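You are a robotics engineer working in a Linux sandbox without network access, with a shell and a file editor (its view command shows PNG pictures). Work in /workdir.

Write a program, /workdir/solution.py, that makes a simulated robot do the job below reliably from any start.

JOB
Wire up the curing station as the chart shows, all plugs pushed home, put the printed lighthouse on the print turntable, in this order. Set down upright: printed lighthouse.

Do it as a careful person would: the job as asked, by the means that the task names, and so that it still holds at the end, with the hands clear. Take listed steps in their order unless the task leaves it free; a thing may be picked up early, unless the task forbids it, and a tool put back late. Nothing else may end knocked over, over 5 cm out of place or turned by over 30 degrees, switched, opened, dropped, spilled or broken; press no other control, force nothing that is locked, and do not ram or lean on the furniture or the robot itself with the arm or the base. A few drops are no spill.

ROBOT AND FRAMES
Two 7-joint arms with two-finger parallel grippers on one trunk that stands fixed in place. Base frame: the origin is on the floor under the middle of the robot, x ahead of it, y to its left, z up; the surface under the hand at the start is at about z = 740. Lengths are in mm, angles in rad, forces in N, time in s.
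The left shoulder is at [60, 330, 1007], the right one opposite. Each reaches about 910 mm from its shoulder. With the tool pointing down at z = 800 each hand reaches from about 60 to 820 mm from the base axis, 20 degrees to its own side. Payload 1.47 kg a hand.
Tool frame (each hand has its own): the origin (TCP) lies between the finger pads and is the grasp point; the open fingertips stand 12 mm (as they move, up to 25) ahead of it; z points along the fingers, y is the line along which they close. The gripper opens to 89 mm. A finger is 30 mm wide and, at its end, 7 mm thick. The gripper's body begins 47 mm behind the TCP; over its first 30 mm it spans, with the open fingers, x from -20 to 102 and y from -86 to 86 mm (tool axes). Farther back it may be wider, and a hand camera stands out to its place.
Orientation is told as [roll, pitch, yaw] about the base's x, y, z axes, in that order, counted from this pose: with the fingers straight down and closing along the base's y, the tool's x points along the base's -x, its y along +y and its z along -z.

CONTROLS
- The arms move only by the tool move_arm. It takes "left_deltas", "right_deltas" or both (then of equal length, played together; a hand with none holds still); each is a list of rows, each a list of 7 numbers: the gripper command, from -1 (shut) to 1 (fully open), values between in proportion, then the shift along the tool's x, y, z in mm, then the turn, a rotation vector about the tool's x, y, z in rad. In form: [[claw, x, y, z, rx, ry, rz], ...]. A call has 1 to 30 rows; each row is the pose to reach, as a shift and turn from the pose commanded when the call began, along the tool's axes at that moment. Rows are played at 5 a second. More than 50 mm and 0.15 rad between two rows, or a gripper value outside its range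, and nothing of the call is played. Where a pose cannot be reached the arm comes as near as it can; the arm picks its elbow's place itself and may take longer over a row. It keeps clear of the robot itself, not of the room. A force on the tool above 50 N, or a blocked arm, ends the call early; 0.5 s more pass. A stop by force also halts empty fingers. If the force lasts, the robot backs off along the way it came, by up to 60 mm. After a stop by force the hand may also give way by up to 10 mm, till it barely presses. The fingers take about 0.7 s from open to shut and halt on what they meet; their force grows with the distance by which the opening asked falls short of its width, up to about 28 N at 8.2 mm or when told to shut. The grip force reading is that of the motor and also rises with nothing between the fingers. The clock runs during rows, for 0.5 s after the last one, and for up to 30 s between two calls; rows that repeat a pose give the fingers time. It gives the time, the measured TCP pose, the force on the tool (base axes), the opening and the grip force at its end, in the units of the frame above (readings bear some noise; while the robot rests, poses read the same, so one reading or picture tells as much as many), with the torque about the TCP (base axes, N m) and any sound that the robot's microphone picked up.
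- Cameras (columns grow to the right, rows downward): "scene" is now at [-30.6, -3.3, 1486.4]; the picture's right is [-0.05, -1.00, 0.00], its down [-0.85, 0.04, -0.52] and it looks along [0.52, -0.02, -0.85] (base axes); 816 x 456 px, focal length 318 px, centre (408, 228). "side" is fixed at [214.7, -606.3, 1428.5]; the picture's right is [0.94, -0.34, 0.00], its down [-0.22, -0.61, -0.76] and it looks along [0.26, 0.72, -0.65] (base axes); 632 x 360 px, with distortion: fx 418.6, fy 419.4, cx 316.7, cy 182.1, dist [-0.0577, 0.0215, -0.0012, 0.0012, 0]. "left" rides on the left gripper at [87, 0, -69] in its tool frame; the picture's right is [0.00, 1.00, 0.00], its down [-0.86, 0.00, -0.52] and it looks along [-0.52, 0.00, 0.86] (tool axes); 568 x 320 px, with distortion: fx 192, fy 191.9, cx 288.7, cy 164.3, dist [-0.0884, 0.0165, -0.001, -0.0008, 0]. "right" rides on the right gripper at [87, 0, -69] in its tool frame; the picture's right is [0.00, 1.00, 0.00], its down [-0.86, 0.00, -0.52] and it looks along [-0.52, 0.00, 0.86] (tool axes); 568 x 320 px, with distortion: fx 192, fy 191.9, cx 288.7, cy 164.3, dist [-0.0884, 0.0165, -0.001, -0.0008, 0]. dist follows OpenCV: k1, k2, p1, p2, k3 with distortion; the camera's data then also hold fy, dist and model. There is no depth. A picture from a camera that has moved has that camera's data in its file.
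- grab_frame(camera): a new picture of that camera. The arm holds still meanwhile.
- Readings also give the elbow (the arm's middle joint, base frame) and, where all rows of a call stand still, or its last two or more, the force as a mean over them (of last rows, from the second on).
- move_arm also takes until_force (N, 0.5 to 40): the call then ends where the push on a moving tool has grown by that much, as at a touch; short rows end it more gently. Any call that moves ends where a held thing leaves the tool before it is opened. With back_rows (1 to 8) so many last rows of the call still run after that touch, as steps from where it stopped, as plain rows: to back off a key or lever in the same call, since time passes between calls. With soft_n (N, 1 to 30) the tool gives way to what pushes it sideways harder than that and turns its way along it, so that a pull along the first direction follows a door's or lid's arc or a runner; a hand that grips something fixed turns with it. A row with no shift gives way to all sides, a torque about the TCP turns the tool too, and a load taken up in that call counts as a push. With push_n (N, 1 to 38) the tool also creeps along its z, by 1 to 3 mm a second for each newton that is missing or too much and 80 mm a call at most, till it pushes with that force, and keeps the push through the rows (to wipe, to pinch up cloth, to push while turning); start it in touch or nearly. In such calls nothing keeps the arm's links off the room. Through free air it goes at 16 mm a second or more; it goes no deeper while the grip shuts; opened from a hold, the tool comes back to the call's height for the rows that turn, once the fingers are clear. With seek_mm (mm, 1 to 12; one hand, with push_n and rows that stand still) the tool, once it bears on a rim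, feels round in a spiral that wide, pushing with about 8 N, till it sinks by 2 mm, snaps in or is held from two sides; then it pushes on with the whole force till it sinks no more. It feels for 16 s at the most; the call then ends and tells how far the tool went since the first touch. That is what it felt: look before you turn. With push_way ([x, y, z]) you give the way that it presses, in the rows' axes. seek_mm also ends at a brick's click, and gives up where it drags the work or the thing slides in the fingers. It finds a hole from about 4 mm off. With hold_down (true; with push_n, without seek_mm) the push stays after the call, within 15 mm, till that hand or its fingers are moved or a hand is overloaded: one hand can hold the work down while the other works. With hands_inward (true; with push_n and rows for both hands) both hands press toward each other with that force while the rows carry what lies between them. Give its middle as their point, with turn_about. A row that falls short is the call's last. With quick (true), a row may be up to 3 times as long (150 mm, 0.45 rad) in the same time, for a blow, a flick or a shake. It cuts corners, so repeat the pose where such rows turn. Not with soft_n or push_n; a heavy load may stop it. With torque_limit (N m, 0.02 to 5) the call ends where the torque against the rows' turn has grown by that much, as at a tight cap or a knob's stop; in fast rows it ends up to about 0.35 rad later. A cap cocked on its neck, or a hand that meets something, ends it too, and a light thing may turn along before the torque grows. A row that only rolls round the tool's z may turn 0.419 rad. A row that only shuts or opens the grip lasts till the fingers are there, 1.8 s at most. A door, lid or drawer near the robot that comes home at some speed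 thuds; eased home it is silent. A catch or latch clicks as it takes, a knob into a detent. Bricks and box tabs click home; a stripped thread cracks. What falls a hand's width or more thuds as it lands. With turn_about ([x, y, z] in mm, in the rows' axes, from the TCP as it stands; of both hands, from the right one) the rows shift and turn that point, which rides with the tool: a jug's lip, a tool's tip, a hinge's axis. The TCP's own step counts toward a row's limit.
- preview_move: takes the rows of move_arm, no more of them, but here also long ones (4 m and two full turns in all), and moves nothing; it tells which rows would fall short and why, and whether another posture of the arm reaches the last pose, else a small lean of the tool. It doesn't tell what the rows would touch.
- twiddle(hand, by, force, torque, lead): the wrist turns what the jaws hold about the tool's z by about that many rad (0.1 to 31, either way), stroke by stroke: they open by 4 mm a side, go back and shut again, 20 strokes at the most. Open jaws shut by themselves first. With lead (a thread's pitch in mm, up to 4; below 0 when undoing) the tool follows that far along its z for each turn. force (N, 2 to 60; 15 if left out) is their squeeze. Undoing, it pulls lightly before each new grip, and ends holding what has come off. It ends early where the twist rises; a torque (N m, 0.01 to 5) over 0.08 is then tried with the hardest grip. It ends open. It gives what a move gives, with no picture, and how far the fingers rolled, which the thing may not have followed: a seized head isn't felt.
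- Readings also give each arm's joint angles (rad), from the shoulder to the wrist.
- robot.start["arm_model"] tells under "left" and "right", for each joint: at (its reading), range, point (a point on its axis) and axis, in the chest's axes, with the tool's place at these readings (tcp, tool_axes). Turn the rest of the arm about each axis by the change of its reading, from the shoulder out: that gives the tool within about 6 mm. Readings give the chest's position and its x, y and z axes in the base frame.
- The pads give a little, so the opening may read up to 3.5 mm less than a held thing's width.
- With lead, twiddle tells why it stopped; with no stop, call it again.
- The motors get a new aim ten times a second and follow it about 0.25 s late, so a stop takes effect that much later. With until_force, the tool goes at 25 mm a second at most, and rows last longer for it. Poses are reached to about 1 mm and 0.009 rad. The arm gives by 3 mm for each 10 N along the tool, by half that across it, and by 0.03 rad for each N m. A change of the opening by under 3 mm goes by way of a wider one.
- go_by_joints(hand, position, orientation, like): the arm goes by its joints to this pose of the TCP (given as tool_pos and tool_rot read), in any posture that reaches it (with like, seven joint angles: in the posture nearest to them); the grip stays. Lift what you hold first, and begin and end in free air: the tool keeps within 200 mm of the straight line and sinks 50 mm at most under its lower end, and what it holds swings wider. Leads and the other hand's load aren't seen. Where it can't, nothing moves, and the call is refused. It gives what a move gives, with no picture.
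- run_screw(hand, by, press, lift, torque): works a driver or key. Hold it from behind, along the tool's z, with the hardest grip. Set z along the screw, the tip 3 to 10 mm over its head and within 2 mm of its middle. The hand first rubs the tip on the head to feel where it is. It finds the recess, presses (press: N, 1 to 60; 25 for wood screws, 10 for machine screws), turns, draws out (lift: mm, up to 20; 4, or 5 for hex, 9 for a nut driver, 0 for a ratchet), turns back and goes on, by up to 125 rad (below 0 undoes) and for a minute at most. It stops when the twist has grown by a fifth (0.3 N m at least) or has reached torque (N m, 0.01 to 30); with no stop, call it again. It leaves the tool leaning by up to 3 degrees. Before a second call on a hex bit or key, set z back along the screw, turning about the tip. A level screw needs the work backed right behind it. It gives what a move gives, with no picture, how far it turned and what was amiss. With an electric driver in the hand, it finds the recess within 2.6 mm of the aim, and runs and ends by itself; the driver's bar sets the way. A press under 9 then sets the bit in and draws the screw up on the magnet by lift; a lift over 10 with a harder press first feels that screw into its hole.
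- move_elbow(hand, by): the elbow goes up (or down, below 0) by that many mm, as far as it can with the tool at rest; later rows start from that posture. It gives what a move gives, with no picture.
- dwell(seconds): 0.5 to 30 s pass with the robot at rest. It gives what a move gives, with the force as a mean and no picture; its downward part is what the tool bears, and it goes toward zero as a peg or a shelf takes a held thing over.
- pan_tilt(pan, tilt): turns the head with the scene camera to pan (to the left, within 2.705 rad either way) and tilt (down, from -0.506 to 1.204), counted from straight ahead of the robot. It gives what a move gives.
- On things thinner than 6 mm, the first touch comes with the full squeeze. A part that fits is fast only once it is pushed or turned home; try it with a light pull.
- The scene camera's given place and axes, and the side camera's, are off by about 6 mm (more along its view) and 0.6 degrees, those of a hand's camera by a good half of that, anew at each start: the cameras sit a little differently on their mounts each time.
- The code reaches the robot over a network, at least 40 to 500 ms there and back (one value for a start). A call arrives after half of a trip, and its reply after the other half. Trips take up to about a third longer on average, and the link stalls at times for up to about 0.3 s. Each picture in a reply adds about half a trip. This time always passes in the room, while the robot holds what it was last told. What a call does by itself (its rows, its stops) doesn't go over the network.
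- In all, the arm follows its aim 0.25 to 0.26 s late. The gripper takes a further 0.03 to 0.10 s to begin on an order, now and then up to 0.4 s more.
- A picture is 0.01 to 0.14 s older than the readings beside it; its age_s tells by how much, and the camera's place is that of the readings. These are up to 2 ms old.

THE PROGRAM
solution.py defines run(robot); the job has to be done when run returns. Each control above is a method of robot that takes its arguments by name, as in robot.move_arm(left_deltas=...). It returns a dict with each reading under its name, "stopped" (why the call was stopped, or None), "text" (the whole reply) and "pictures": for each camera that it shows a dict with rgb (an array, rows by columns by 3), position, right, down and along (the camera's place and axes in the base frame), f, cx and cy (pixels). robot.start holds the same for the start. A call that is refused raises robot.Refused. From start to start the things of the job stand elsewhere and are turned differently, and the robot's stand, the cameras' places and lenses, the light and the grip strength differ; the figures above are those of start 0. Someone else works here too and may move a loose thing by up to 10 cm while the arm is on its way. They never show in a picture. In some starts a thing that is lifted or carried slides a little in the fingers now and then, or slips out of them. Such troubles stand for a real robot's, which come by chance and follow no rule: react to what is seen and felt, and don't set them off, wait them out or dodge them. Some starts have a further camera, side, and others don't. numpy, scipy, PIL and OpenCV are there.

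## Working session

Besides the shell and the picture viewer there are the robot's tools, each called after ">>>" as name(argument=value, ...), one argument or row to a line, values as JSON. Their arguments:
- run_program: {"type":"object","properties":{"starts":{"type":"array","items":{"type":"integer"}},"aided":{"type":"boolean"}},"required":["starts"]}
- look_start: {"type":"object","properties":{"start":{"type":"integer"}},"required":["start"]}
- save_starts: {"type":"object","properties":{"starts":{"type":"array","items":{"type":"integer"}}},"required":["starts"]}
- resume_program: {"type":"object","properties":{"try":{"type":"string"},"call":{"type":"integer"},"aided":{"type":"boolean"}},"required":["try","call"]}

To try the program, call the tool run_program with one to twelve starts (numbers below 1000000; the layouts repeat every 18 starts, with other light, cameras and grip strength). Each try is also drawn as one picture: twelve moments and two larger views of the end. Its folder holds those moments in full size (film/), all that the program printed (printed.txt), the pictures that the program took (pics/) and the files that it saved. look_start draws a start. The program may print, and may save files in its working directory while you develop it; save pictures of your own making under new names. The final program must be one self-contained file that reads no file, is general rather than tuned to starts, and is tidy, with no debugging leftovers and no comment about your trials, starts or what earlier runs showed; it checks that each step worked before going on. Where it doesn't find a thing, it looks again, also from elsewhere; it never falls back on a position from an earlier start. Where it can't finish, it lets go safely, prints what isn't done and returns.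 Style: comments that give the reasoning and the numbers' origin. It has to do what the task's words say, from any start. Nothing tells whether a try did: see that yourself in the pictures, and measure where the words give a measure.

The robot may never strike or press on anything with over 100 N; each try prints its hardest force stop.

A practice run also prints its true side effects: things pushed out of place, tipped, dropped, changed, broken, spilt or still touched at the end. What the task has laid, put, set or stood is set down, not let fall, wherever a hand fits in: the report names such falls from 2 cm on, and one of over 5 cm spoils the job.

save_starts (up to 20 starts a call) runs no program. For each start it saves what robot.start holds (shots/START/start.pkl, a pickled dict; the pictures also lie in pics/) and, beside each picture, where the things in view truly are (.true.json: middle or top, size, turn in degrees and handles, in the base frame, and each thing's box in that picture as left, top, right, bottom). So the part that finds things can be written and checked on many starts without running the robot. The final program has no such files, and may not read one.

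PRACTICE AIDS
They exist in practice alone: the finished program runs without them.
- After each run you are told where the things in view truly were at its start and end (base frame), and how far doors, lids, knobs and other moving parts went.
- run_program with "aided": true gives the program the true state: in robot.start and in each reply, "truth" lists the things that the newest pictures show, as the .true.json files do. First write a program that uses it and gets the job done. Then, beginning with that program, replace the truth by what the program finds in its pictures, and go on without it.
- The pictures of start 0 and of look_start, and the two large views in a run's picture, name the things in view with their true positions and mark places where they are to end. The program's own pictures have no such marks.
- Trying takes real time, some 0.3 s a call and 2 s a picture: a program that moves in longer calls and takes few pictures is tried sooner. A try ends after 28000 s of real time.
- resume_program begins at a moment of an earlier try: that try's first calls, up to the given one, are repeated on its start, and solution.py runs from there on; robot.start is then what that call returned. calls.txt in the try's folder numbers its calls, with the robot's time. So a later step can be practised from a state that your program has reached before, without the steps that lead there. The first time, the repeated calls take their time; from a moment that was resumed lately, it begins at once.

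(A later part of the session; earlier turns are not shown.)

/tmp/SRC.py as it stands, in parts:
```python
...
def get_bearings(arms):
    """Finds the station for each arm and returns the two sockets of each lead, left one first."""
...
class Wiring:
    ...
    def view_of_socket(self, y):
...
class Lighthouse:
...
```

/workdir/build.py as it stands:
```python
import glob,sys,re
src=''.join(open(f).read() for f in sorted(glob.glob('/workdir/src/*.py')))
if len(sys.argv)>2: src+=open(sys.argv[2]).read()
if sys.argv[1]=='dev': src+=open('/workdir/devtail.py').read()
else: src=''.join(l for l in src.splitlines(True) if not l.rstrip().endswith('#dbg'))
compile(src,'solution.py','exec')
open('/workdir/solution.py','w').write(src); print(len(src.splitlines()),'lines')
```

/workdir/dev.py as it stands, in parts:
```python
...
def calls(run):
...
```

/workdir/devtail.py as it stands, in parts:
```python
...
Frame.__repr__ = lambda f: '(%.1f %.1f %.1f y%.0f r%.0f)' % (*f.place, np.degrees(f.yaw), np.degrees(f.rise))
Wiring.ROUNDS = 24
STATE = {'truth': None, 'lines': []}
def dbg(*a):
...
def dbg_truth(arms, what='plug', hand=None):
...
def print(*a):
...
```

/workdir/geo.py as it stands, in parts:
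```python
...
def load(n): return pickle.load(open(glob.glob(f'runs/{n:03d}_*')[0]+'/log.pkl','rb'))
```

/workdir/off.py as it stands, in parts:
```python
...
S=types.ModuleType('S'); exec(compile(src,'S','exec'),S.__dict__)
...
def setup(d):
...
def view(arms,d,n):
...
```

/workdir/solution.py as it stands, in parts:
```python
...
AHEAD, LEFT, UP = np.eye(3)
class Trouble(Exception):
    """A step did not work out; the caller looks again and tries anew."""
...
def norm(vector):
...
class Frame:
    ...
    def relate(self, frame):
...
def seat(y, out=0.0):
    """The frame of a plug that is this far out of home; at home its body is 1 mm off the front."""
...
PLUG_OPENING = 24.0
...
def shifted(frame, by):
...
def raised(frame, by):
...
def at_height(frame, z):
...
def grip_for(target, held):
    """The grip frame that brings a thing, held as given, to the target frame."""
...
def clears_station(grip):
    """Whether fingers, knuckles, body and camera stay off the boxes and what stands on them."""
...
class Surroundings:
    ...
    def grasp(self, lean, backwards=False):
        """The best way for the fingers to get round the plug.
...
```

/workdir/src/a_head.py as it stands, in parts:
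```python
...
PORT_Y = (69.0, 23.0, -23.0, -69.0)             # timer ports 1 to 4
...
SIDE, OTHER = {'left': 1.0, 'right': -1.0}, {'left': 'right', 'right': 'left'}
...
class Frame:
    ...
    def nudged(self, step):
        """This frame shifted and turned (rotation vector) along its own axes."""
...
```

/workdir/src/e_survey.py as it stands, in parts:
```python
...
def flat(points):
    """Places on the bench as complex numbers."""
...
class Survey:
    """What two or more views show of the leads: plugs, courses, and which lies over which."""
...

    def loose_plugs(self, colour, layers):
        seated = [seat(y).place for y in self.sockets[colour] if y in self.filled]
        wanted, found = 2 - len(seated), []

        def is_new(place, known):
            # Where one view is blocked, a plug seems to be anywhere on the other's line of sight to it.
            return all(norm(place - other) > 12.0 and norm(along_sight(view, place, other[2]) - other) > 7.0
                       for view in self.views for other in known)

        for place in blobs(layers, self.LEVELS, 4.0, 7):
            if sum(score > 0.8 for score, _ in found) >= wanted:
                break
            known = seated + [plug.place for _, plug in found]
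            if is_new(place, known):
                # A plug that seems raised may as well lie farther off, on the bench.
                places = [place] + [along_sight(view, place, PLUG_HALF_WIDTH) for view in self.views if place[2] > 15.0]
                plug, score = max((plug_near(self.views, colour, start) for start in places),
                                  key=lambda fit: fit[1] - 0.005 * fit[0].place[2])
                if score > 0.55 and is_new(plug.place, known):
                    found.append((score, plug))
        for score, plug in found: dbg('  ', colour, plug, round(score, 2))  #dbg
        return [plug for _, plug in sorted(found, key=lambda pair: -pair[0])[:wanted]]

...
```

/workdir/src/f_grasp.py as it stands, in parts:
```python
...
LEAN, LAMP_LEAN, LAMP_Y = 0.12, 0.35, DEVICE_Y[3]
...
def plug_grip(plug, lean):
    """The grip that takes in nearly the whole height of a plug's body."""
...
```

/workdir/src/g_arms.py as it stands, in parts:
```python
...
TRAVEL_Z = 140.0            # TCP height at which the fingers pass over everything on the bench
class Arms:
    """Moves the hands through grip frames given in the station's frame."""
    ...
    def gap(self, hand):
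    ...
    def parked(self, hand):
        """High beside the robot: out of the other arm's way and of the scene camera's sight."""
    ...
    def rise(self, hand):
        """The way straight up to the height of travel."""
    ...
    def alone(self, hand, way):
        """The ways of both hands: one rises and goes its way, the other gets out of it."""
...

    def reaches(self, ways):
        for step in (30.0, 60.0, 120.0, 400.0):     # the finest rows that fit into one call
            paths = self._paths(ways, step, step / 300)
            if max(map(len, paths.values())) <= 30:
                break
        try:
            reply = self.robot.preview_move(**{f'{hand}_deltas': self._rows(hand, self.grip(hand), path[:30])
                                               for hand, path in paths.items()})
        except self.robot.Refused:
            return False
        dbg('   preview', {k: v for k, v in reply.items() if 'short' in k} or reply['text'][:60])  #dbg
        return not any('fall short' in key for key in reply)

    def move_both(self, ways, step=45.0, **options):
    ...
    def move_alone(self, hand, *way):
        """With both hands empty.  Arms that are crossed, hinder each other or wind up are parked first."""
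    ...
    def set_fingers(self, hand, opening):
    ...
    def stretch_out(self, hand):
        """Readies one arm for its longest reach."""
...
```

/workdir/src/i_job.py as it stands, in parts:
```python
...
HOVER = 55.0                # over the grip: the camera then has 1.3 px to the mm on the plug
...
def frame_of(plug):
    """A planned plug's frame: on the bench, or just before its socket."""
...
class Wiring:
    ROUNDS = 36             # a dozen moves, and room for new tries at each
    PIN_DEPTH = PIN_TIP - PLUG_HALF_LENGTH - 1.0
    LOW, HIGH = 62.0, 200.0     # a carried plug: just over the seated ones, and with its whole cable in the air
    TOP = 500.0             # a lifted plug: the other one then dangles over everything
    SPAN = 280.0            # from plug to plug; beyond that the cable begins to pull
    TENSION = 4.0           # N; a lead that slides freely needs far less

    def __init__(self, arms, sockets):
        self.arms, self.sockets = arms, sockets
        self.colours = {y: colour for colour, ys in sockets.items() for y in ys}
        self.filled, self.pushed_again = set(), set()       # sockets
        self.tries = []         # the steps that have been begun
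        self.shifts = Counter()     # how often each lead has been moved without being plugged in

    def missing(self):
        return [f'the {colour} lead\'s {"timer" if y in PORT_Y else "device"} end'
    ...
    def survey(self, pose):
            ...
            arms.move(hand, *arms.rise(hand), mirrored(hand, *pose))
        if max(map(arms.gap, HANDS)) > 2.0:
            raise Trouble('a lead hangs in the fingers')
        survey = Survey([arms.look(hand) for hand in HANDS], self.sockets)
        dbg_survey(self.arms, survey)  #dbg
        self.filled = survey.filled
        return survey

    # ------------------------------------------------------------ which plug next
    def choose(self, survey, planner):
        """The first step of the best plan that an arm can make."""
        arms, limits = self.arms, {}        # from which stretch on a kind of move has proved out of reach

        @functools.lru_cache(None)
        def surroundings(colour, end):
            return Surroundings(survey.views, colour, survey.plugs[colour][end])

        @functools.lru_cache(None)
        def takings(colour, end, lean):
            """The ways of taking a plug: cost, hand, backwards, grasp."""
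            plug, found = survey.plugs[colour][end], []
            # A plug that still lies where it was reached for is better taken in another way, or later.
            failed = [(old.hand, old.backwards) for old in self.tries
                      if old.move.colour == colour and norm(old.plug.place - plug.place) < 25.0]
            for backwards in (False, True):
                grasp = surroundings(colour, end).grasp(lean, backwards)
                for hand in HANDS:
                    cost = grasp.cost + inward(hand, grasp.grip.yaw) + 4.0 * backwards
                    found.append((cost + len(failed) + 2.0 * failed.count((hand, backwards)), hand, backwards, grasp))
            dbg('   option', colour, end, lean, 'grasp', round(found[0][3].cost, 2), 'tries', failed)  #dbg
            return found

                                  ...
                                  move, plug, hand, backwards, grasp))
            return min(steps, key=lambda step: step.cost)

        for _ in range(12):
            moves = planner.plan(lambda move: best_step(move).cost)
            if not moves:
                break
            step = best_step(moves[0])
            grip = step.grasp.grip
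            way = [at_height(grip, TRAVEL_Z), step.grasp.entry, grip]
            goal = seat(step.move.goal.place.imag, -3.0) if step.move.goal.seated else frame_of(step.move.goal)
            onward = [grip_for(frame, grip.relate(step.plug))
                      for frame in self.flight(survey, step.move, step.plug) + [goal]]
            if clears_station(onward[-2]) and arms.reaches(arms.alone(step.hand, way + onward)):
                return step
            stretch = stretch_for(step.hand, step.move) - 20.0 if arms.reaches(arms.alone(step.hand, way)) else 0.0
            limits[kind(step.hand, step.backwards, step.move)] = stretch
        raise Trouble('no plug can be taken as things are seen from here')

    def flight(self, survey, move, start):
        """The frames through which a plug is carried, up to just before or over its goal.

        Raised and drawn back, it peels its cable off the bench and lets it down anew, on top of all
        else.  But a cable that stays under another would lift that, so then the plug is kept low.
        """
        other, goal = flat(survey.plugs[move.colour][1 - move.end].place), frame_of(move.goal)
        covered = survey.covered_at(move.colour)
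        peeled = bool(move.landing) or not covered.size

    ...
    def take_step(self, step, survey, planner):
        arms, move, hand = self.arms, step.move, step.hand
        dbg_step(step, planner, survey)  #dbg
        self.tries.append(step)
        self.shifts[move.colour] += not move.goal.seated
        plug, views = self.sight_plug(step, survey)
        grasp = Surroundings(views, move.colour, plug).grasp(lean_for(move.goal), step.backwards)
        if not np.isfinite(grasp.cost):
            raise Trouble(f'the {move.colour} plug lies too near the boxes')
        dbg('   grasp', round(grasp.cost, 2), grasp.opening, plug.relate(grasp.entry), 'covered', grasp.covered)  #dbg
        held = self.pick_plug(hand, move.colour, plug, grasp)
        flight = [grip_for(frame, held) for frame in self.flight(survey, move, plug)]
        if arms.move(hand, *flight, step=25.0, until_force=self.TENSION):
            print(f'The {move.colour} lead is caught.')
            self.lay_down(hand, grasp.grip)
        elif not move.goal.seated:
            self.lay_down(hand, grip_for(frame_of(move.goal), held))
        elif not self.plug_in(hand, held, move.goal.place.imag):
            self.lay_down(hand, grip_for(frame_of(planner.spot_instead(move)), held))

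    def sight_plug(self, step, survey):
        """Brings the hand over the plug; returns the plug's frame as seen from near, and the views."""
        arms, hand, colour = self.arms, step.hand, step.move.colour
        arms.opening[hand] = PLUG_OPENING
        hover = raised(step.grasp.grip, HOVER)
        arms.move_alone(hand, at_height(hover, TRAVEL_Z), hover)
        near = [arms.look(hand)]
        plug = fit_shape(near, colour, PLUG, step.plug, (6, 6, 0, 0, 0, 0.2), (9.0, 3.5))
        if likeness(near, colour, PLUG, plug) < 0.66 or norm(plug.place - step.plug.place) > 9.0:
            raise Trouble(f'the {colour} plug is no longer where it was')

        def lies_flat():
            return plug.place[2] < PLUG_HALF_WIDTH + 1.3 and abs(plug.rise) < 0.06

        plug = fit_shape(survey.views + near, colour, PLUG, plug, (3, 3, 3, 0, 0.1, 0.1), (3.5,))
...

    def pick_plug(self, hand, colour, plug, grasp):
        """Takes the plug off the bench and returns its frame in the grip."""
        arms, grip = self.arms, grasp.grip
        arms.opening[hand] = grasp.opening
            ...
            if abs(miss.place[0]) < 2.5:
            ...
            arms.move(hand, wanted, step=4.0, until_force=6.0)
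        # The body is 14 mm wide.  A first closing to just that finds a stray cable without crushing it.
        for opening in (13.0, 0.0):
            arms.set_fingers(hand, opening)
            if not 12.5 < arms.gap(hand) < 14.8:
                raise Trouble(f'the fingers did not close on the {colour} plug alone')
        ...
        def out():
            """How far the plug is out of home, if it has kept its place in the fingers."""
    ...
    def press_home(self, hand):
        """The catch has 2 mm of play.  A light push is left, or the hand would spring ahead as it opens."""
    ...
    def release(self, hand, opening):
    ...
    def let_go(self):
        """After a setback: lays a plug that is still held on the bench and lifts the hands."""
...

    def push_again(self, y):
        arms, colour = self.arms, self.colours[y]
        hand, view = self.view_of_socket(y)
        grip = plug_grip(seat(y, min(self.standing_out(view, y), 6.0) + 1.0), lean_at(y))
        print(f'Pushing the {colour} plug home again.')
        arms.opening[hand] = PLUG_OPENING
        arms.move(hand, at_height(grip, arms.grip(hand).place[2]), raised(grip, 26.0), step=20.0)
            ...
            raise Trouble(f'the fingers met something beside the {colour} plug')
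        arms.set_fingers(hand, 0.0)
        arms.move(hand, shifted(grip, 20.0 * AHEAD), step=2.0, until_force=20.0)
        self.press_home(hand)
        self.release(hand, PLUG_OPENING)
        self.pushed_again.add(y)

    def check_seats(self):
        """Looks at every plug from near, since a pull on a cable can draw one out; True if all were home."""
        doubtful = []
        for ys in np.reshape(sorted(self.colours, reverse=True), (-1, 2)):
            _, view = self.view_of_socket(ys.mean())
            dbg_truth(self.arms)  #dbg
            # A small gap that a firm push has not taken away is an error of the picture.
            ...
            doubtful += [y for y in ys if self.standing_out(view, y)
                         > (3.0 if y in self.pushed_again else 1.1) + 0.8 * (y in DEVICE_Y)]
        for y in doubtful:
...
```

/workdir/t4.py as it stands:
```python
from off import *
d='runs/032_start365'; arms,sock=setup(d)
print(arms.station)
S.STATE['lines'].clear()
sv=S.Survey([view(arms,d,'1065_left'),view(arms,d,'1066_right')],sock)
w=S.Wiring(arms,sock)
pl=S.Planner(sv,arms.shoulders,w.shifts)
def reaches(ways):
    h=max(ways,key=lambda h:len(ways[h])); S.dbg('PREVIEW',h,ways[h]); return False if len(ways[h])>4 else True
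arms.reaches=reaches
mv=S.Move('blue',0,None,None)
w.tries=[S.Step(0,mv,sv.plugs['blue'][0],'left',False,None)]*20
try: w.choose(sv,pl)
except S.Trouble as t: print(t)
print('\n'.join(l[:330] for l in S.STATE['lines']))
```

View /workdir/v/m365.png

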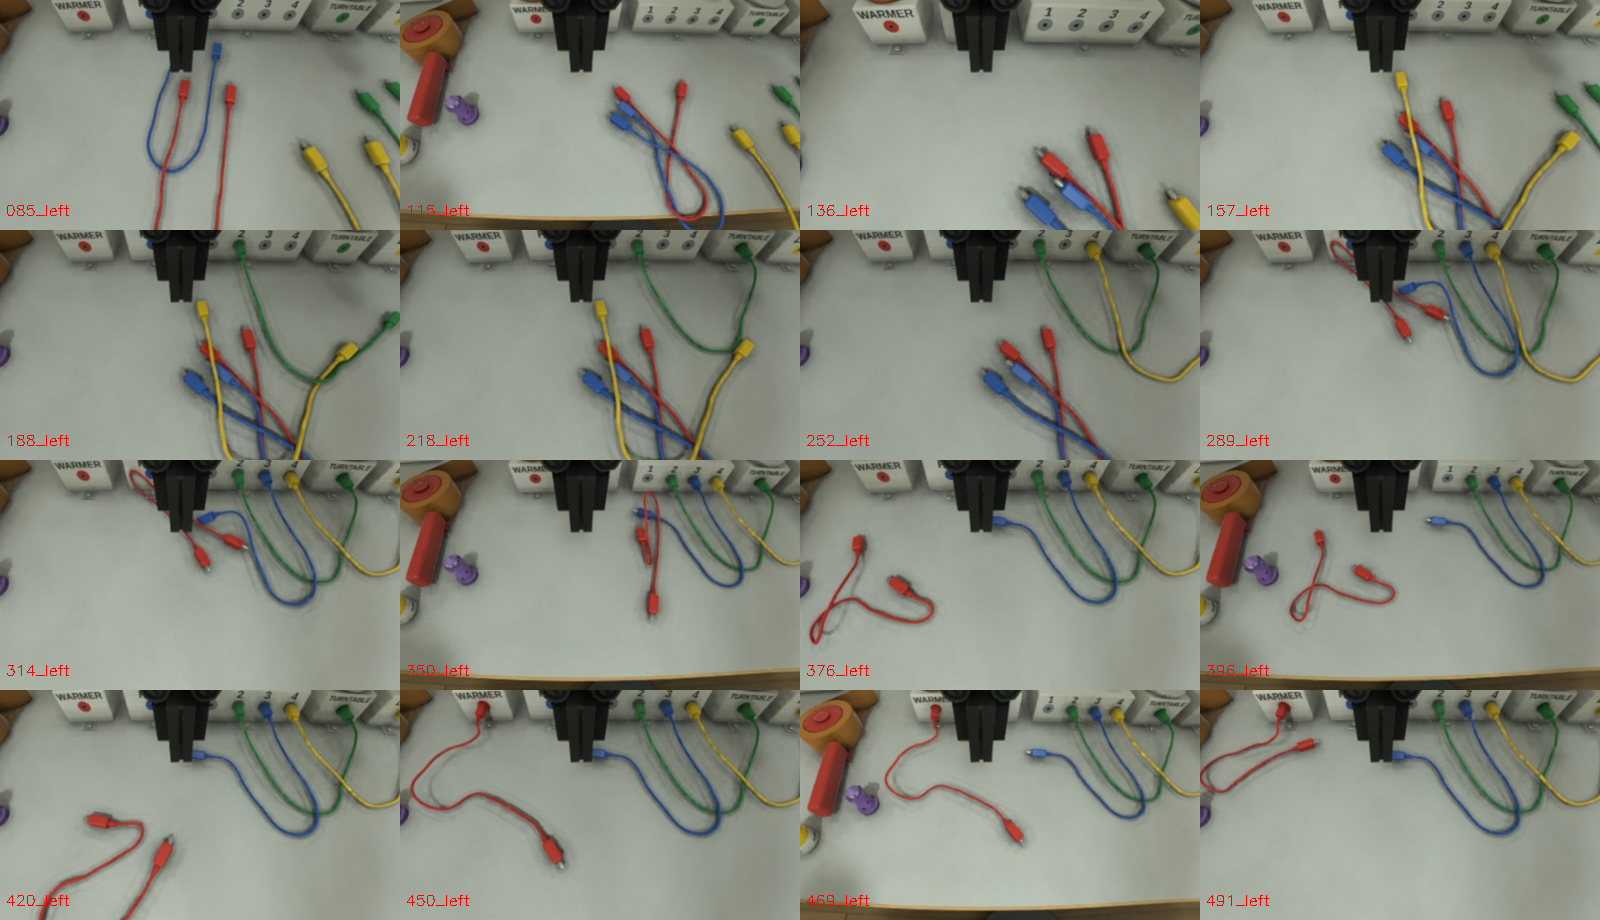

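```bash
cd /workdir && python3 - <<'E'
import re
def sub(f,a,b):
    s=open(f).read(); assert s.count(a)==1,(f,a,s.count(a)); open(f,'w').write(s.replace(a,b))
g='src/g_arms.py'
sub(g,'''    def reaches(self, ways):
        for step''','''    def hindrance(self, ways):
        """What would keep the hands from going these ways, in the preview's words; empty if nothing."""
        for step''')
sub(g,'''        except self.robot.Refused:
            return False
        dbg('   preview\'''','''        except self.robot.Refused:
            return 'refused'
        dbg('   preview\'''')
sub(g,'''        return not any('fall short' in key for key in reply)
''','''        return ' '.join(str(why) for key, why in reply.items() if 'fall short' in key)

    def reaches(self, ways):
        return not self.hindrance(ways)

    def ready_for(self, hand, way):
        """Readies one empty hand to go this way alone; tells whether it can.

        Far across the body the shoulder winds up to its end at 3.05 rad, and the hand can then no longer rise.
        """
        if abs(self.reading[f'{hand}_joint angles'][0]) > 2.8 or 'joint 1' in self.hindrance(self.alone(hand, way)):
            dbg('   READYING', hand, self.reading[f'{hand}_joint angles'])  #dbg
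            self.stretch_out(hand)
        return self.reaches(self.alone(hand, way))
''')
j='src/i_job.py'
sub(j,'''            failed = [(old.hand, old.backwards) for old in self.tries
                      if old.move.colour == colour and norm(old.plug.place - plug.place) < 25.0]
''','''            failed = [(old.hand, old.backwards) for old in self.tries_at(colour, plug)]
''')
sub(j,'''    # ------------------------------------------------------------ which plug next
''','''    # ------------------------------------------------------------ which plug next
    def tries_at(self, colour, plug):
        return [step for step in self.tries if step.move.colour == colour and norm(step.plug.place - plug.place) < 25.0]

''')
sub(j,'''            grip = step.grasp.grip
            way = [at_height(grip, TRAVEL_Z), step.grasp.entry, grip]
            goal = seat(step.move.goal.place.imag, -3.0) if step.move.goal.seated else frame_of(step.move.goal)
            onward = [grip_for(frame, grip.relate(step.plug))
                      for frame in self.flight(survey, step.move, step.plug) + [goal]]
            if clears_station(onward[-2]) and arms.reaches(arms.alone(step.hand, way + onward)):
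''','''            way, onward = self.ways_of(step, survey)
            if clears_station(onward[-2]) and arms.ready_for(step.hand, way + onward):
''')
sub(j,'''    def flight(self, survey, move, start):
''','''    def ways_of(self, step, survey):
        """The hand's way down to the plug, and its way on from there to the goal."""
        grip, move = step.grasp.grip, step.move
        goal = seat(move.goal.place.imag, -3.0) if move.goal.seated else frame_of(move.goal)
        return ([at_height(grip, TRAVEL_Z), step.grasp.entry, grip],
                [grip_for(frame, grip.relate(step.plug)) for frame in self.flight(survey, move, step.plug) + [goal]])

    def flight(self, survey, move, start):
''')
sub(j,'''        held = self.pick_plug(hand, move.colour, plug, grasp)
''','''        # The body is 14 mm wide, or up to 19 if its twisted cable has rolled it onto an edge.  A stray cable
        # beside it feels the same, so such a grip is trusted only if none is near or nothing else has worked.
        trusted = survey.room_at(move.colour, move.end) > 20.0 or len(self.tries_at(move.colour, plug)) > 3
        held = self.pick_plug(hand, move.colour, plug, grasp, widest=20.0 if trusted else 14.8)
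''')
sub(j,'''        hover = raised(step.grasp.grip, HOVER)
        arms.move_alone(hand, at_height(hover, TRAVEL_Z), hover)
''','''        hover, (way, onward) = raised(step.grasp.grip, HOVER), self.ways_of(step, survey)
        arms.move_alone(hand, way[0])
        # Only now is it known on which side the elbow has come out.
        if not arms.ready_for(hand, way + onward):
            raise Trouble(f'the {hand} arm cannot carry the {colour} plug from where it lies')
        arms.move_alone(hand, way[0], hover)
''')
sub(j,'''    def pick_plug(self, hand, colour, plug, grasp):''','''    def pick_plug(self, hand, colour, plug, grasp, widest):''')
sub(j,'''        # The body is 14 mm wide.  A first closing to just that finds a stray cable without crushing it.
''','''        # A first closing to just the body's width finds a stray cable without crushing it.
''')
sub(j,'''if not 12.5 < arms.gap(hand) < 14.8:''','''if not 12.5 < arms.gap(hand) < widest:''')
sub('src/e_survey.py','''    def loose_plugs(self, colour, layers):''','''    def room_at(self, colour, end):
        """How near to a plug's middle any lead passes, but for the first links of its own."""
        courses = {**self.courses, colour: self.courses[colour][::1 - 2 * end][5:]}
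        return np.abs(flat(np.concatenate(list(courses.values())) - self.plugs[colour][end].place)).min()

    def loose_plugs(self, colour, layers):''')
E
python3 build.py final && awk 'length>120' solution.py; python3 build.py dev; cat >> t4.py <<'E'
E
python3 - <<'E'
from off import *
d='/workdir/runs/032_start365'; arms,sock=setup(d)
for a,b in (('1065_left','1066_right'),('115_left','116_right'),('085_left','086_right')):
    sv=S.Survey([view(arms,d,a),view(arms,d,b)],sock)
    print({(c,e):round(sv.room_at(c,e)) for c in sv.courses for e in (0,1)})
E
sed -n 1,60p e4.py
```

```text
1974 lines
2083 lines
{('red', 0): 49, ('red', 1): 39, ('yellow', 0): 46, ('yellow', 1): 49, ('green', 0): 46, ('green', 1): 50, ('blue', 0): 50, ('blue', 1): 46}
{('red', 0): 51, ('red', 1): 21, ('yellow', 0): 27, ('yellow', 1): 27, ('green', 0): 50, ('green', 1): 50, ('blue', 0): 23, ('blue', 1): 14}
{('red', 0): 31, ('red', 1): 29, ('yellow', 0): 26, ('yellow', 1): 26, ('green', 0): 50, ('green', 1): 50, ('blue', 0): 50, ('blue', 1): 50}

# experiment: lay the lighthouse down on purpose with several headings, then stow it and bring it to the turntable
def run(robot):
    arms = Arms(robot)
    get_bearings(arms)
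    L = Lighthouse(arms)
    rng = np.random.default_rng(int(abs(robot.start['left_tool_pos'][0]) * 10))
    for n in range(3):
        try:
            tower, view = L.find()
            hand = 'left'
            if stands(tower):
                for _ in range(60):
                    back = rng.random() < 0.5
                    lean, after = ((0.5, -0.9), (-0.7, 0.55))[int(back)]
                    grip = grip_frame(tower.outer([41, 0, 0]) + 6 * UP, SIDE[hand] * (1.3 if back else 0.0), lean)
                    end = grip_frame([rng.uniform(-250, -80), rng.uniform(300, 375), 31], rng.uniform(-0.5, 2.6), after)
                    way = [at_height(grip, 110), at_height(end, 110), raised(end, 25)]
                    if clears_station(end) and clears_station(grip) and arms.reaches(arms.alone(hand, [grip] + way)): break
                L.pick(hand, tower, grip)
                try:
                    arms.move(hand, *way, step=18.0)
                finally:
                    L.let_go(hand)
                print('laid', L.find()[0])
        except Trouble as t:
            print('setup', t)
        try:
            L.bring(False); print('stowed', L.find()[0])
        except Trouble as t:
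            print('exp', t)
    L.hanging = True
    print(L.bring(True) or L.bring(True))
    arms.move_alone('right', arms.parked('right'))
```

```bash
cd /workdir && cat > e5.py <<'E'

# experiment: regrip a seated plug across its edges, pull it out and plug it in again with that grip
class _Enough(Exception): pass
def run(robot):
    arms = Arms(robot)
    W = Wiring(arms, get_bearings(arms)); L = Lighthouse(arms)
    arms.stretch_out('left'); arms.move_alone('left', arms.parked('left'))
    plain = W.plug_in; got = []
    def once(hand, held, y):
        ok = plain(hand, held, y)
        if ok and y in PORT_Y:
            got.append((hand, y)); raise _Enough()
        return ok
    W.plug_in = once
    try: W.run(L)
    except _Enough: pass
    hand, y = got[0]
    for roll in (0.75, 0.35, 0.3):
        home = seat(y); held = plug_grip(home, LEAN).relate(home)
        r = [0, 0, 0, -SIDE[hand] * roll, 0, 0]
        g = grip_for(home.nudged(r), held)
        arms.opening[hand] = 26.0
        arms.move(hand, raised(g.nudged([0, 0, 25, 0, 0, 0]), 25), g.nudged([0, 0, 25, 0, 0, 0]), step=15.0)
        arms.move(hand, g, step=4.0, until_force=4.0)
        for o in (13.0, 0.0): arms.set_fingers(hand, o); print('gap', arms.gap(hand))
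        arms.move(hand, grip_for(seat(y, 38.0).nudged(r), held), step=3.0)
        arms.move(hand, grip_for(seat(y, 38.0), held), step=3.0)
        print('out, gap', arms.gap(hand))
        print('in', plain(hand, held, y))
        W.view_of_socket(y); dbg_truth(arms, W.colours[y])
        arms.move_alone(hand, at_height(plug_grip(home, LEAN), TRAVEL_Z))
E
python3 build.py dev e5.py
```

```text
2114 lines
```

>>> run_program(
  starts=[7],
  aided=true,
)

```text
start 7: the program ran to its end; ended at 338 s after 146 calls; force stops 0; side effects: cure blue lead is still touched; cure yellow lead is still touched; picture: runs/033_start7/film.png
truly, at the start (base frame, mm): red lead middle [362.0, 139.0, 744.0]; red plug middle [473.0, 92.0, 747.0], turned -129.0 degrees; red plug middle [431.0, 40.0, 747.0], turned -129.0 degrees; green lead middle [286.0, -257.0, 743.0]; green plug middle [391.0, -198.0, 747.0], turned -76.0 degrees; green plug middle [407.0, -262.0, 747.0], turned -76.0 degrees; blue lead middle [353.0, 124.0, 745.0]; blue plug middle [434.0, 211.0, 747.0], turned -59.0 degrees; blue plug middle [470.0, 158.0, 748.0], turned -58.0 degrees; yellow lead middle [346.0, -32.0, 743.0]; yellow plug middle [460.0, -72.0, 747.0], turned -126.0 degrees; yellow plug middle [421.0, -126.0, 747.0], turned -126.0 degrees; printed lighthouse middle [415.0, 328.0, 770.0], turned 93.0 degrees; print turntable top [576.0, -205.0, 816.0], turned -90.0 degrees; red tape gun middle [462.0, 449.0, 769.0], turned 10.0 degrees; enamel pot middle [278.0, 430.0, 761.0], turned -90.0 degrees
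truly, at the end (base frame, mm): red lead middle [375.0, 171.0, 743.0]; red plug middle [490.0, 87.0, 747.0], turned -137.0 degrees; red plug middle [354.0, 49.0, 747.0], turned -162.0 degrees; green lead middle [286.0, -257.0, 743.0]; green plug middle [391.0, -198.0, 747.0], turned -76.0 degrees; green plug middle [407.0, -262.0, 747.0], turned -76.0 degrees; blue lead middle [197.0, 4.0, 651.0]; blue plug middle [188.0, 1.0, 456.0], turned 28.0 degrees; blue plug middle [320.0, 22.0, 747.0], turned 4.0 degrees; yellow lead middle [182.0, -140.0, 743.0]; yellow plug middle [291.0, -77.0, 747.0], turned -74.0 degrees; yellow plug middle [300.0, -167.0, 747.0], turned -85.0 degrees; printed lighthouse middle [415.0, 328.0, 770.0], turned 93.0 degrees; print turntable top [576.0, -205.0, 816.0], turned -90.0 degrees; short mould wall middle [319.0, -495.0, 773.0], turned -90.0 degrees; short mould wall middle [365.0, -495.0, 773.0], turned -90.0 degrees
gap 19.6
gap 19.6
out, gap 19.6
Pushing the blue plug home again.
in True
gap 16.3
gap 15.5
out, gap 14.3
The blue plug has shifted in the fingers.
in False
gap 12.4
gap 0.1
out, gap 0.1
Traceback (most recent call last):
  File "solution.py", line 2109, in run
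    _run(p)
    ~~~~^^^
  File "solution.py", line 2032, in run
    print('in', plain(hand, held, y))
                ~~~~~^^^^^^^^^^^^^^^
  File "solution.py", line 1618, in plug_in
    raise Trouble(f'the {colour} plug slipped out of the fingers')
<run_path>.Trouble: the blue plug slipped out of the fingers

cpu 17 s, wall 27:20 +585
```

```bash
cd /workdir && grep -n "POSTURE\|READYING" runs/033_start7/dbg.txt; awk '/   home /{c++} c>=1' runs/033_start7/dbg.txt | cut -c1-220 | head -64
```

```text
6:   POSTURE left [0.913, -1.049, -0.682, 2.349, -0.585, 1.698, -2.698] None
28:   POSTURE left [0.159, 0.264, 0.826, 1.651, -0.199, 1.318, -2.121] None
   home True depth -0.1
     #93 t242 l to (-21.1 -23.8 58.3 y-0 r4) -> (-21.0 -23.9 58.4 y-0 r4) F [-0.6, -0.6, -0.5] gap 23.9   
     #94 t244 l to (-21.0 -23.9 103.4 y-0 r4) -> (-19.9 -22.5 104.9 y-0 r5) F [0.4, -0.7, -0.4] gap 23.9   
     #95 t247 l to (-24.9 8.0 69.1 y5 r5) -> (-24.4 7.8 68.4 y5 r5) F [0.0, 0.2, 0.0] gap 25.9   
     #96 t249 l to (-22.0 -8.9 51.0 y5 r5) -> (-22.7 -9.6 51.3 y5 r5) F [-0.4, 0.1, 0.8] gap 25.9 {'until_force': 4.0}  
     #97 t250 l to (-22.7 -9.6 51.3 y5 r5) -> (-22.9 -9.4 51.4 y5 r5) F [-0.8, -0.2, 0.5] gap 19.6   
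>> gap 19.6
     #98 t252 l to (-22.9 -9.4 51.4 y5 r5) -> (-22.9 -9.4 51.4 y5 r5) F [0.4, -0.3, -0.5] gap 19.6   
>> gap 19.6
     #99 t256 l to (-60.0 -8.9 51.0 y5 r5) -> (-59.6 -9.0 50.3 y5 r5) F [0.0, 0.3, 1.1] gap 19.6   {'heard': 'pop'}
     #100 t258 l to (-60.0 -23.0 56.5 y0 r7) -> (-58.8 -23.1 56.4 y0 r7) F [-0.7, -0.6, 0.1] gap 19.6   
>> out, gap 19.6
     #101 PIC left
   in hand (5.4 0.0 -21.5 y0 r-7) slip (-0.0 1.2 0.0 y0 r0) 0.84
      TRUE b(4.4 0.3 -20.9 y-2 r-5)
     #102 t260 l to (-36.9 -24.2 56.5 y0 r7) -> (-38.1 -23.5 56.9 y-0 r7) F [-0.2, 0.1, -0.3] gap 19.6 {'until_force': 8.0}  
     #103 t263 l to (-12.9 -24.2 56.5 y0 r7) -> (-30.1 -24.2 56.6 y-0 r7) F [-0.7, -0.1, 1.2] gap 15.3 {'until_force': 15.0} stopped in row 10 (left hand): the force on the tool changed by as much as  
   SEEK from 8.2
     #104 t270 l to (-30.1 -24.2 56.6 y-0 r7) -> (-24.2 -22.8 66.2 y-0 r7) F [1.3, 0.8, 0.5] gap 0.1 {'push_n': 20.0, 'seek_mm': 5.0} stopped in row 1 (left hand): the held thing left the tool; the commanded p {'the left
     #105 t271 l to (-19.5 -22.6 66.4 y-0 r7) -> (-21.1 -23.4 66.3 y-0 r7) F [-2.1, -0.7, 2.4] gap 0.1   
     #106 t272 l to (-17.7 -23.6 66.9 y-0 r7) -> (-17.2 -23.6 66.9 y-0 r7) F [-0.6, -0.5, 1.6] gap 0.1   
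     #107 t273 l to (-13.2 -23.7 67.3 y-0 r7) -> (-17.0 -23.9 67.0 y-0 r7) F [-6.5, 1.2, 2.4] gap 0.1   
     #108 t274 l to (-15.3 -23.6 67.6 y-0 r7) -> (-16.9 -23.9 67.1 y-1 r7) F [-10.1, 1.4, 2.8] gap 0.1   
     #109 t275 l to (-16.6 -23.6 67.8 y-1 r7) -> (-16.9 -23.9 67.1 y-1 r6) F [-10.0, 1.0, 0.3] gap 0.1   
     #110 t276 l to (-19.6 -23.7 67.2 y-1 r6) -> (-17.0 -23.9 67.0 y-0 r7) F [-7.6, 0.1, -0.5] gap 0.1   
     #111 t277 l to (-18.8 -23.9 66.9 y-0 r7) -> (-17.1 -23.7 66.9 y-0 r7) F [-2.2, -0.3, 0.1] gap 0.1   
   home False depth -4.8
     #112 t278 l to (-17.1 -23.7 66.9 y-0 r7) -> (-17.3 -23.7 67.2 y-0 r7) F [-3.3, -1.8, -0.9] gap 23.8   
     #113 t280 l to (-17.3 -23.7 112.2 y-0 r7) -> (-14.2 -22.2 111.8 y-0 r7) F [0.7, 0.7, 0.0] gap 24.0   
     #114 t283 r to (-50.0 -23.0 105.0 y0 r7) -> (-51.7 -23.6 104.1 y0 r7) F [0.6, -1.1, 0.0] gap 0.0   
     #115 PIC right
   seat blue -23.0 out 8.51 (-22.5 -22.2 35.8 y-3 r0) 0.92
>> Pushing the blue plug home again.
     #116 t286 r to (-29.0 -23.0 82.5 y0 r7) -> (-28.7 -22.8 82.5 y0 r7) F [-0.3, -0.3, -0.4] gap 23.7   
     #117 t288 r to (-29.0 -23.0 56.5 y0 r7) -> (-28.2 -23.0 57.0 y0 r7) F [-0.3, -0.3, -0.7] gap 23.7 {'until_force': 4.0}  
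     #118 t289 r to (-28.2 -23.0 57.0 y0 r7) -> (-28.0 -24.2 57.1 y-0 r7) F [0.8, -3.0, 0.0] gap 15.1   
     #119 t291 r to (-9.0 -23.0 56.5 y0 r7) -> (-25.5 -23.6 55.7 y-0 r6) F [3.3, 0.2, -0.2] gap 14.3 {'until_force': 20.0} stopped in row 7 (right hand): the force on the tool changed by as much as  
     #120 t292 r to (-20.0 -23.6 55.7 y-0 r6) -> (-25.5 -23.5 55.8 y-0 r6) F [-9.5, -3.7, -0.3] gap 14.3   
     #121 t294 r to (-24.9 -24.4 55.7 y-0 r6) -> (-25.5 -23.7 55.7 y-0 r6) F [-10.1, -1.6, 0.2] gap 14.3   
     #122 t295 r to (-25.1 -24.1 55.8 y-0 r6) -> (-25.5 -23.7 55.7 y-0 r6) F [-10.5, -1.7, 0.7] gap 14.3   
     #123 t296 r to (-25.3 -24.1 55.9 y-0 r6) -> (-25.5 -23.8 55.7 y-0 r6) F [-10.9, -1.1, 0.1] gap 14.3   
     #124 t297 r to (-28.5 -24.1 55.7 y-0 r6) -> (-25.5 -23.8 55.7 y0 r6) F [-3.7, 0.0, -0.1] gap 14.3   
     #125 t298 r to (-25.5 -23.8 55.7 y0 r6) -> (-22.3 -24.7 57.6 y0 r7) F [0.1, -0.3, -0.6] gap 23.8   
     #126 t300 r to (-22.3 -24.7 102.6 y0 r7) -> (-23.3 -25.1 102.8 y0 r7) F [-0.2, 0.2, -0.4] gap 24.5   
>> in True
     #127 t301 r to (-23.3 -25.1 140.0 y0 r7) -> (-23.9 -25.6 139.8 y0 r7) F [-0.2, 0.5, -0.3] gap 24.2   
     #128 t302 r to (-50.0 -23.0 105.0 y0 r7) -> (-49.6 -22.8 103.2 y0 r7) F [-0.1, -0.7, 0.1] gap 0.4   
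     #129 PIC right
      TRUE b(-205.9 89.4 7.2 y72 r0) b(-20.0 -23.7 33.2 y-0 r-7)
     #130 t306 l to (-22.0 -23.0 140.0 y0 r7) -> (-23.7 -24.6 139.5 y-0 r7) F [-0.2, -0.2, 0.2] gap 24.0   
     #131 t308 l to (-24.9 -7.4 78.6 y2 r6) -> (-24.5 -7.1 78.9 y3 r6) F [0.1, -0.3, -0.4] gap 25.8   
     #132 t310 l to (-22.0 -15.9 55.3 y2 r6) -> (-21.3 -16.1 55.2 y2 r7) F [-0.3, -0.4, 0.0] gap 25.8 {'until_force': 4.0}  
     #133 t312 l to (-21.3 -16.1 55.2 y2 r7) -> (-21.8 -17.2 55.6 y2 r7) F [-1.3, -1.7, 2.0] gap 16.3   
>> gap 16.3
     #134 t313 l to (-21.8 -17.2 55.6 y2 r7) -> (-22.0 -17.0 55.8 y2 r7) F [-1.3, -2.5, 2.6] gap 15.5   
>> gap 15.5
     #135 t316 l to (-60.0 -15.9 55.3 y2 r6) -> (-60.2 -15.0 55.3 y3 r6) F [0.5, -0.7, -0.4] gap 14.7   
     #136 t318 l to (-60.0 -23.0 56.5 y0 r7) -> (-59.1 -22.4 56.5 y0 r7) F [-0.3, 0.0, -0.1] gap 14.3   
>> out, gap 14.3
     #137 PIC left
   in hand (5.4 0.0 -21.5 y0 r-7) slip (-11.3 0.9 -0.0 y-0 r0) 0.91
      TRUE b(-1.7 0.7 -25.3 y1 r-13)
>> The blue plug has shifted in the fingers.
>> in False
```

```bash
cd /workdir && python3 - <<'E'
def sub(f,a,b):
    s=open(f).read(); assert s.count(a)==1,(f,a,s.count(a)); open(f,'w').write(s.replace(a,b))
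j='src/i_job.py'
sub(j,'''    TENSION = 4.0           # N; a lead that slides freely needs far less
''','''    TENSION = 4.0           # N; a lead that slides freely needs far less
    FLAT_GRIP, EDGE_GRIP = 14.8, 20.6       # the widest openings that go with a body's 14 mm side and its diagonal
''')
sub(j,'''        self.filled, self.pushed_again = set(), set()       # sockets
''','''        self.filled = set()     # sockets
''')
sub(j,'''        self.shifts = Counter()     # how often each lead has been moved without being plugged in
''','''        self.shifts = Counter()     # how often each lead has been moved without being plugged in
        self.pushes, self.edge_grips = Counter(), Counter()     # by socket: later pushes, and grips across the edges
''')
sub(j,'''        # The body is 14 mm wide, or up to 19 if its twisted cable has rolled it onto an edge.  A stray cable
        # beside it feels the same, so such a grip is trusted only if none is near or nothing else has worked.
''','''        # A twisted cable may have rolled the plug onto an edge.  That feels like a plug with a stray cable
        # beside it, so a wide grip is trusted only if no cable is near or nothing else has worked.
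''')
sub(j,'widest=20.0 if trusted else 14.8)','self.EDGE_GRIP if trusted else self.FLAT_GRIP)')
sub(j,'''            raise Trouble(f'the {colour} plug slipped out of the fingers')
''','''            raise Trouble(f'the {colour} plug slipped out of the fingers')
        if arms.gap(hand) > self.FLAT_GRIP and self.edge_grips[y] < 2:
            # It might roll under the push, so it first gets two chances to come to lie flat.
            print(f'The {colour} plug is held by its edges.')
            self.edge_grips[y] += 1
            return False
''')
sub(j,'''    def push_again(self, y):
        arms, colour''','''    def push_again(self, y):
        """Pushes a plug that stands out home.  One that has withstood two such pushes is jammed, and is drawn out."""
        arms, colour''')
sub(j,'''        print(f'Pushing the {colour} plug home again.')
        arms.opening''','''        arms.opening''')
sub(j,'''        arms.set_fingers(hand, 0.0)
        arms.move(hand, shifted(grip, 20.0 * AHEAD), step=2.0, until_force=20.0)
        self.press_home(hand)
        self.release(hand, PLUG_OPENING)
        self.pushed_again.add(y)
''','''        arms.set_fingers(hand, 0.0)
        self.pushes[y] = (self.pushes[y] + 1) % 3
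        if self.pushes[y]:
            print(f'Pushing the {colour} plug home again.')
            arms.move(hand, shifted(grip, 20.0 * AHEAD), step=2.0, until_force=20.0)
            self.press_home(hand)
            self.release(hand, PLUG_OPENING)
        else:
            print(f'Drawing the jammed {colour} plug out.')
            arms.move(hand, shifted(grip, -20.0 * AHEAD), step=3.0)
            self.let_go()
''')
sub(j,'(3.0 if y in self.pushed_again else 1.1)','(3.0 if self.pushes[y] else 1.1)')
E
grep -n "pushed_again" src/*; python3 build.py final && awk 'length>120' solution.py
python3 - <<'E'
import pickle
print(pickle.load(open('/workdir/runs/033_start7/calls.pkl','rb'))[0][2]['left_tool_pos'], pickle.load(open('/workdir/runs/031_start351/calls.pkl','rb'))[0][2]['left_tool_pos'])
E
```

```text
1987 lines
[564.1, 278.0, 1013.0] [385.5, 256.3, 1089.2]
```

```bash
cd /workdir && cat > e5.py <<'E'

# experiment: regrip seated plugs across their edges, pull them out and let the program go on with that grip
_whole = run
def run(robot):
    if round(robot.start['left_tool_pos'][0]) in (564, 385, 386):
        plain = Wiring.plug_in; done = []
        def rigged(W, hand, held, y):
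            arms = W.arms
            ok = plain(W, hand, held, y)
            if not ok or y in done or abs(y) == 290 or len(done) >= 3 or any(0 < abs(y - z) < 100 for z in W.filled) or W.pushes[y]: return ok
            done.append(y); W.edge_grips[y] = 0 if len(done) == 2 else 2
            home = seat(y); held = plug_grip(home, LEAN).relate(home)
            r = [0, 0, 0, -SIDE[hand] * 0.77, 0, 0]
            g = grip_for(home.nudged(r), held)
            arms.opening[hand] = 26.0
            arms.move(hand, raised(g.nudged([0, 0, 25, 0, 0, 0]), 25), g.nudged([0, 0, 25, 0, 0, 0]), step=15.0)
            arms.move(hand, g, step=4.0, until_force=4.0)
            for o in (13.0, 0.0): arms.set_fingers(hand, o)
            arms.move(hand, grip_for(seat(y, 38.0).nudged(r), held), step=3.0)
            arms.move(hand, grip_for(seat(y, 38.0), held), step=3.0)
            print('RIGGED', y, arms.gap(hand))
            return plain(W, hand, held, y)
        Wiring.plug_in = rigged
    _whole(robot)
E
sed -i 's/^Wiring.ROUNDS = 24/Wiring.ROUNDS = 28/' devtail.py; python3 build.py dev e5.py
```

```text
2120 lines
```

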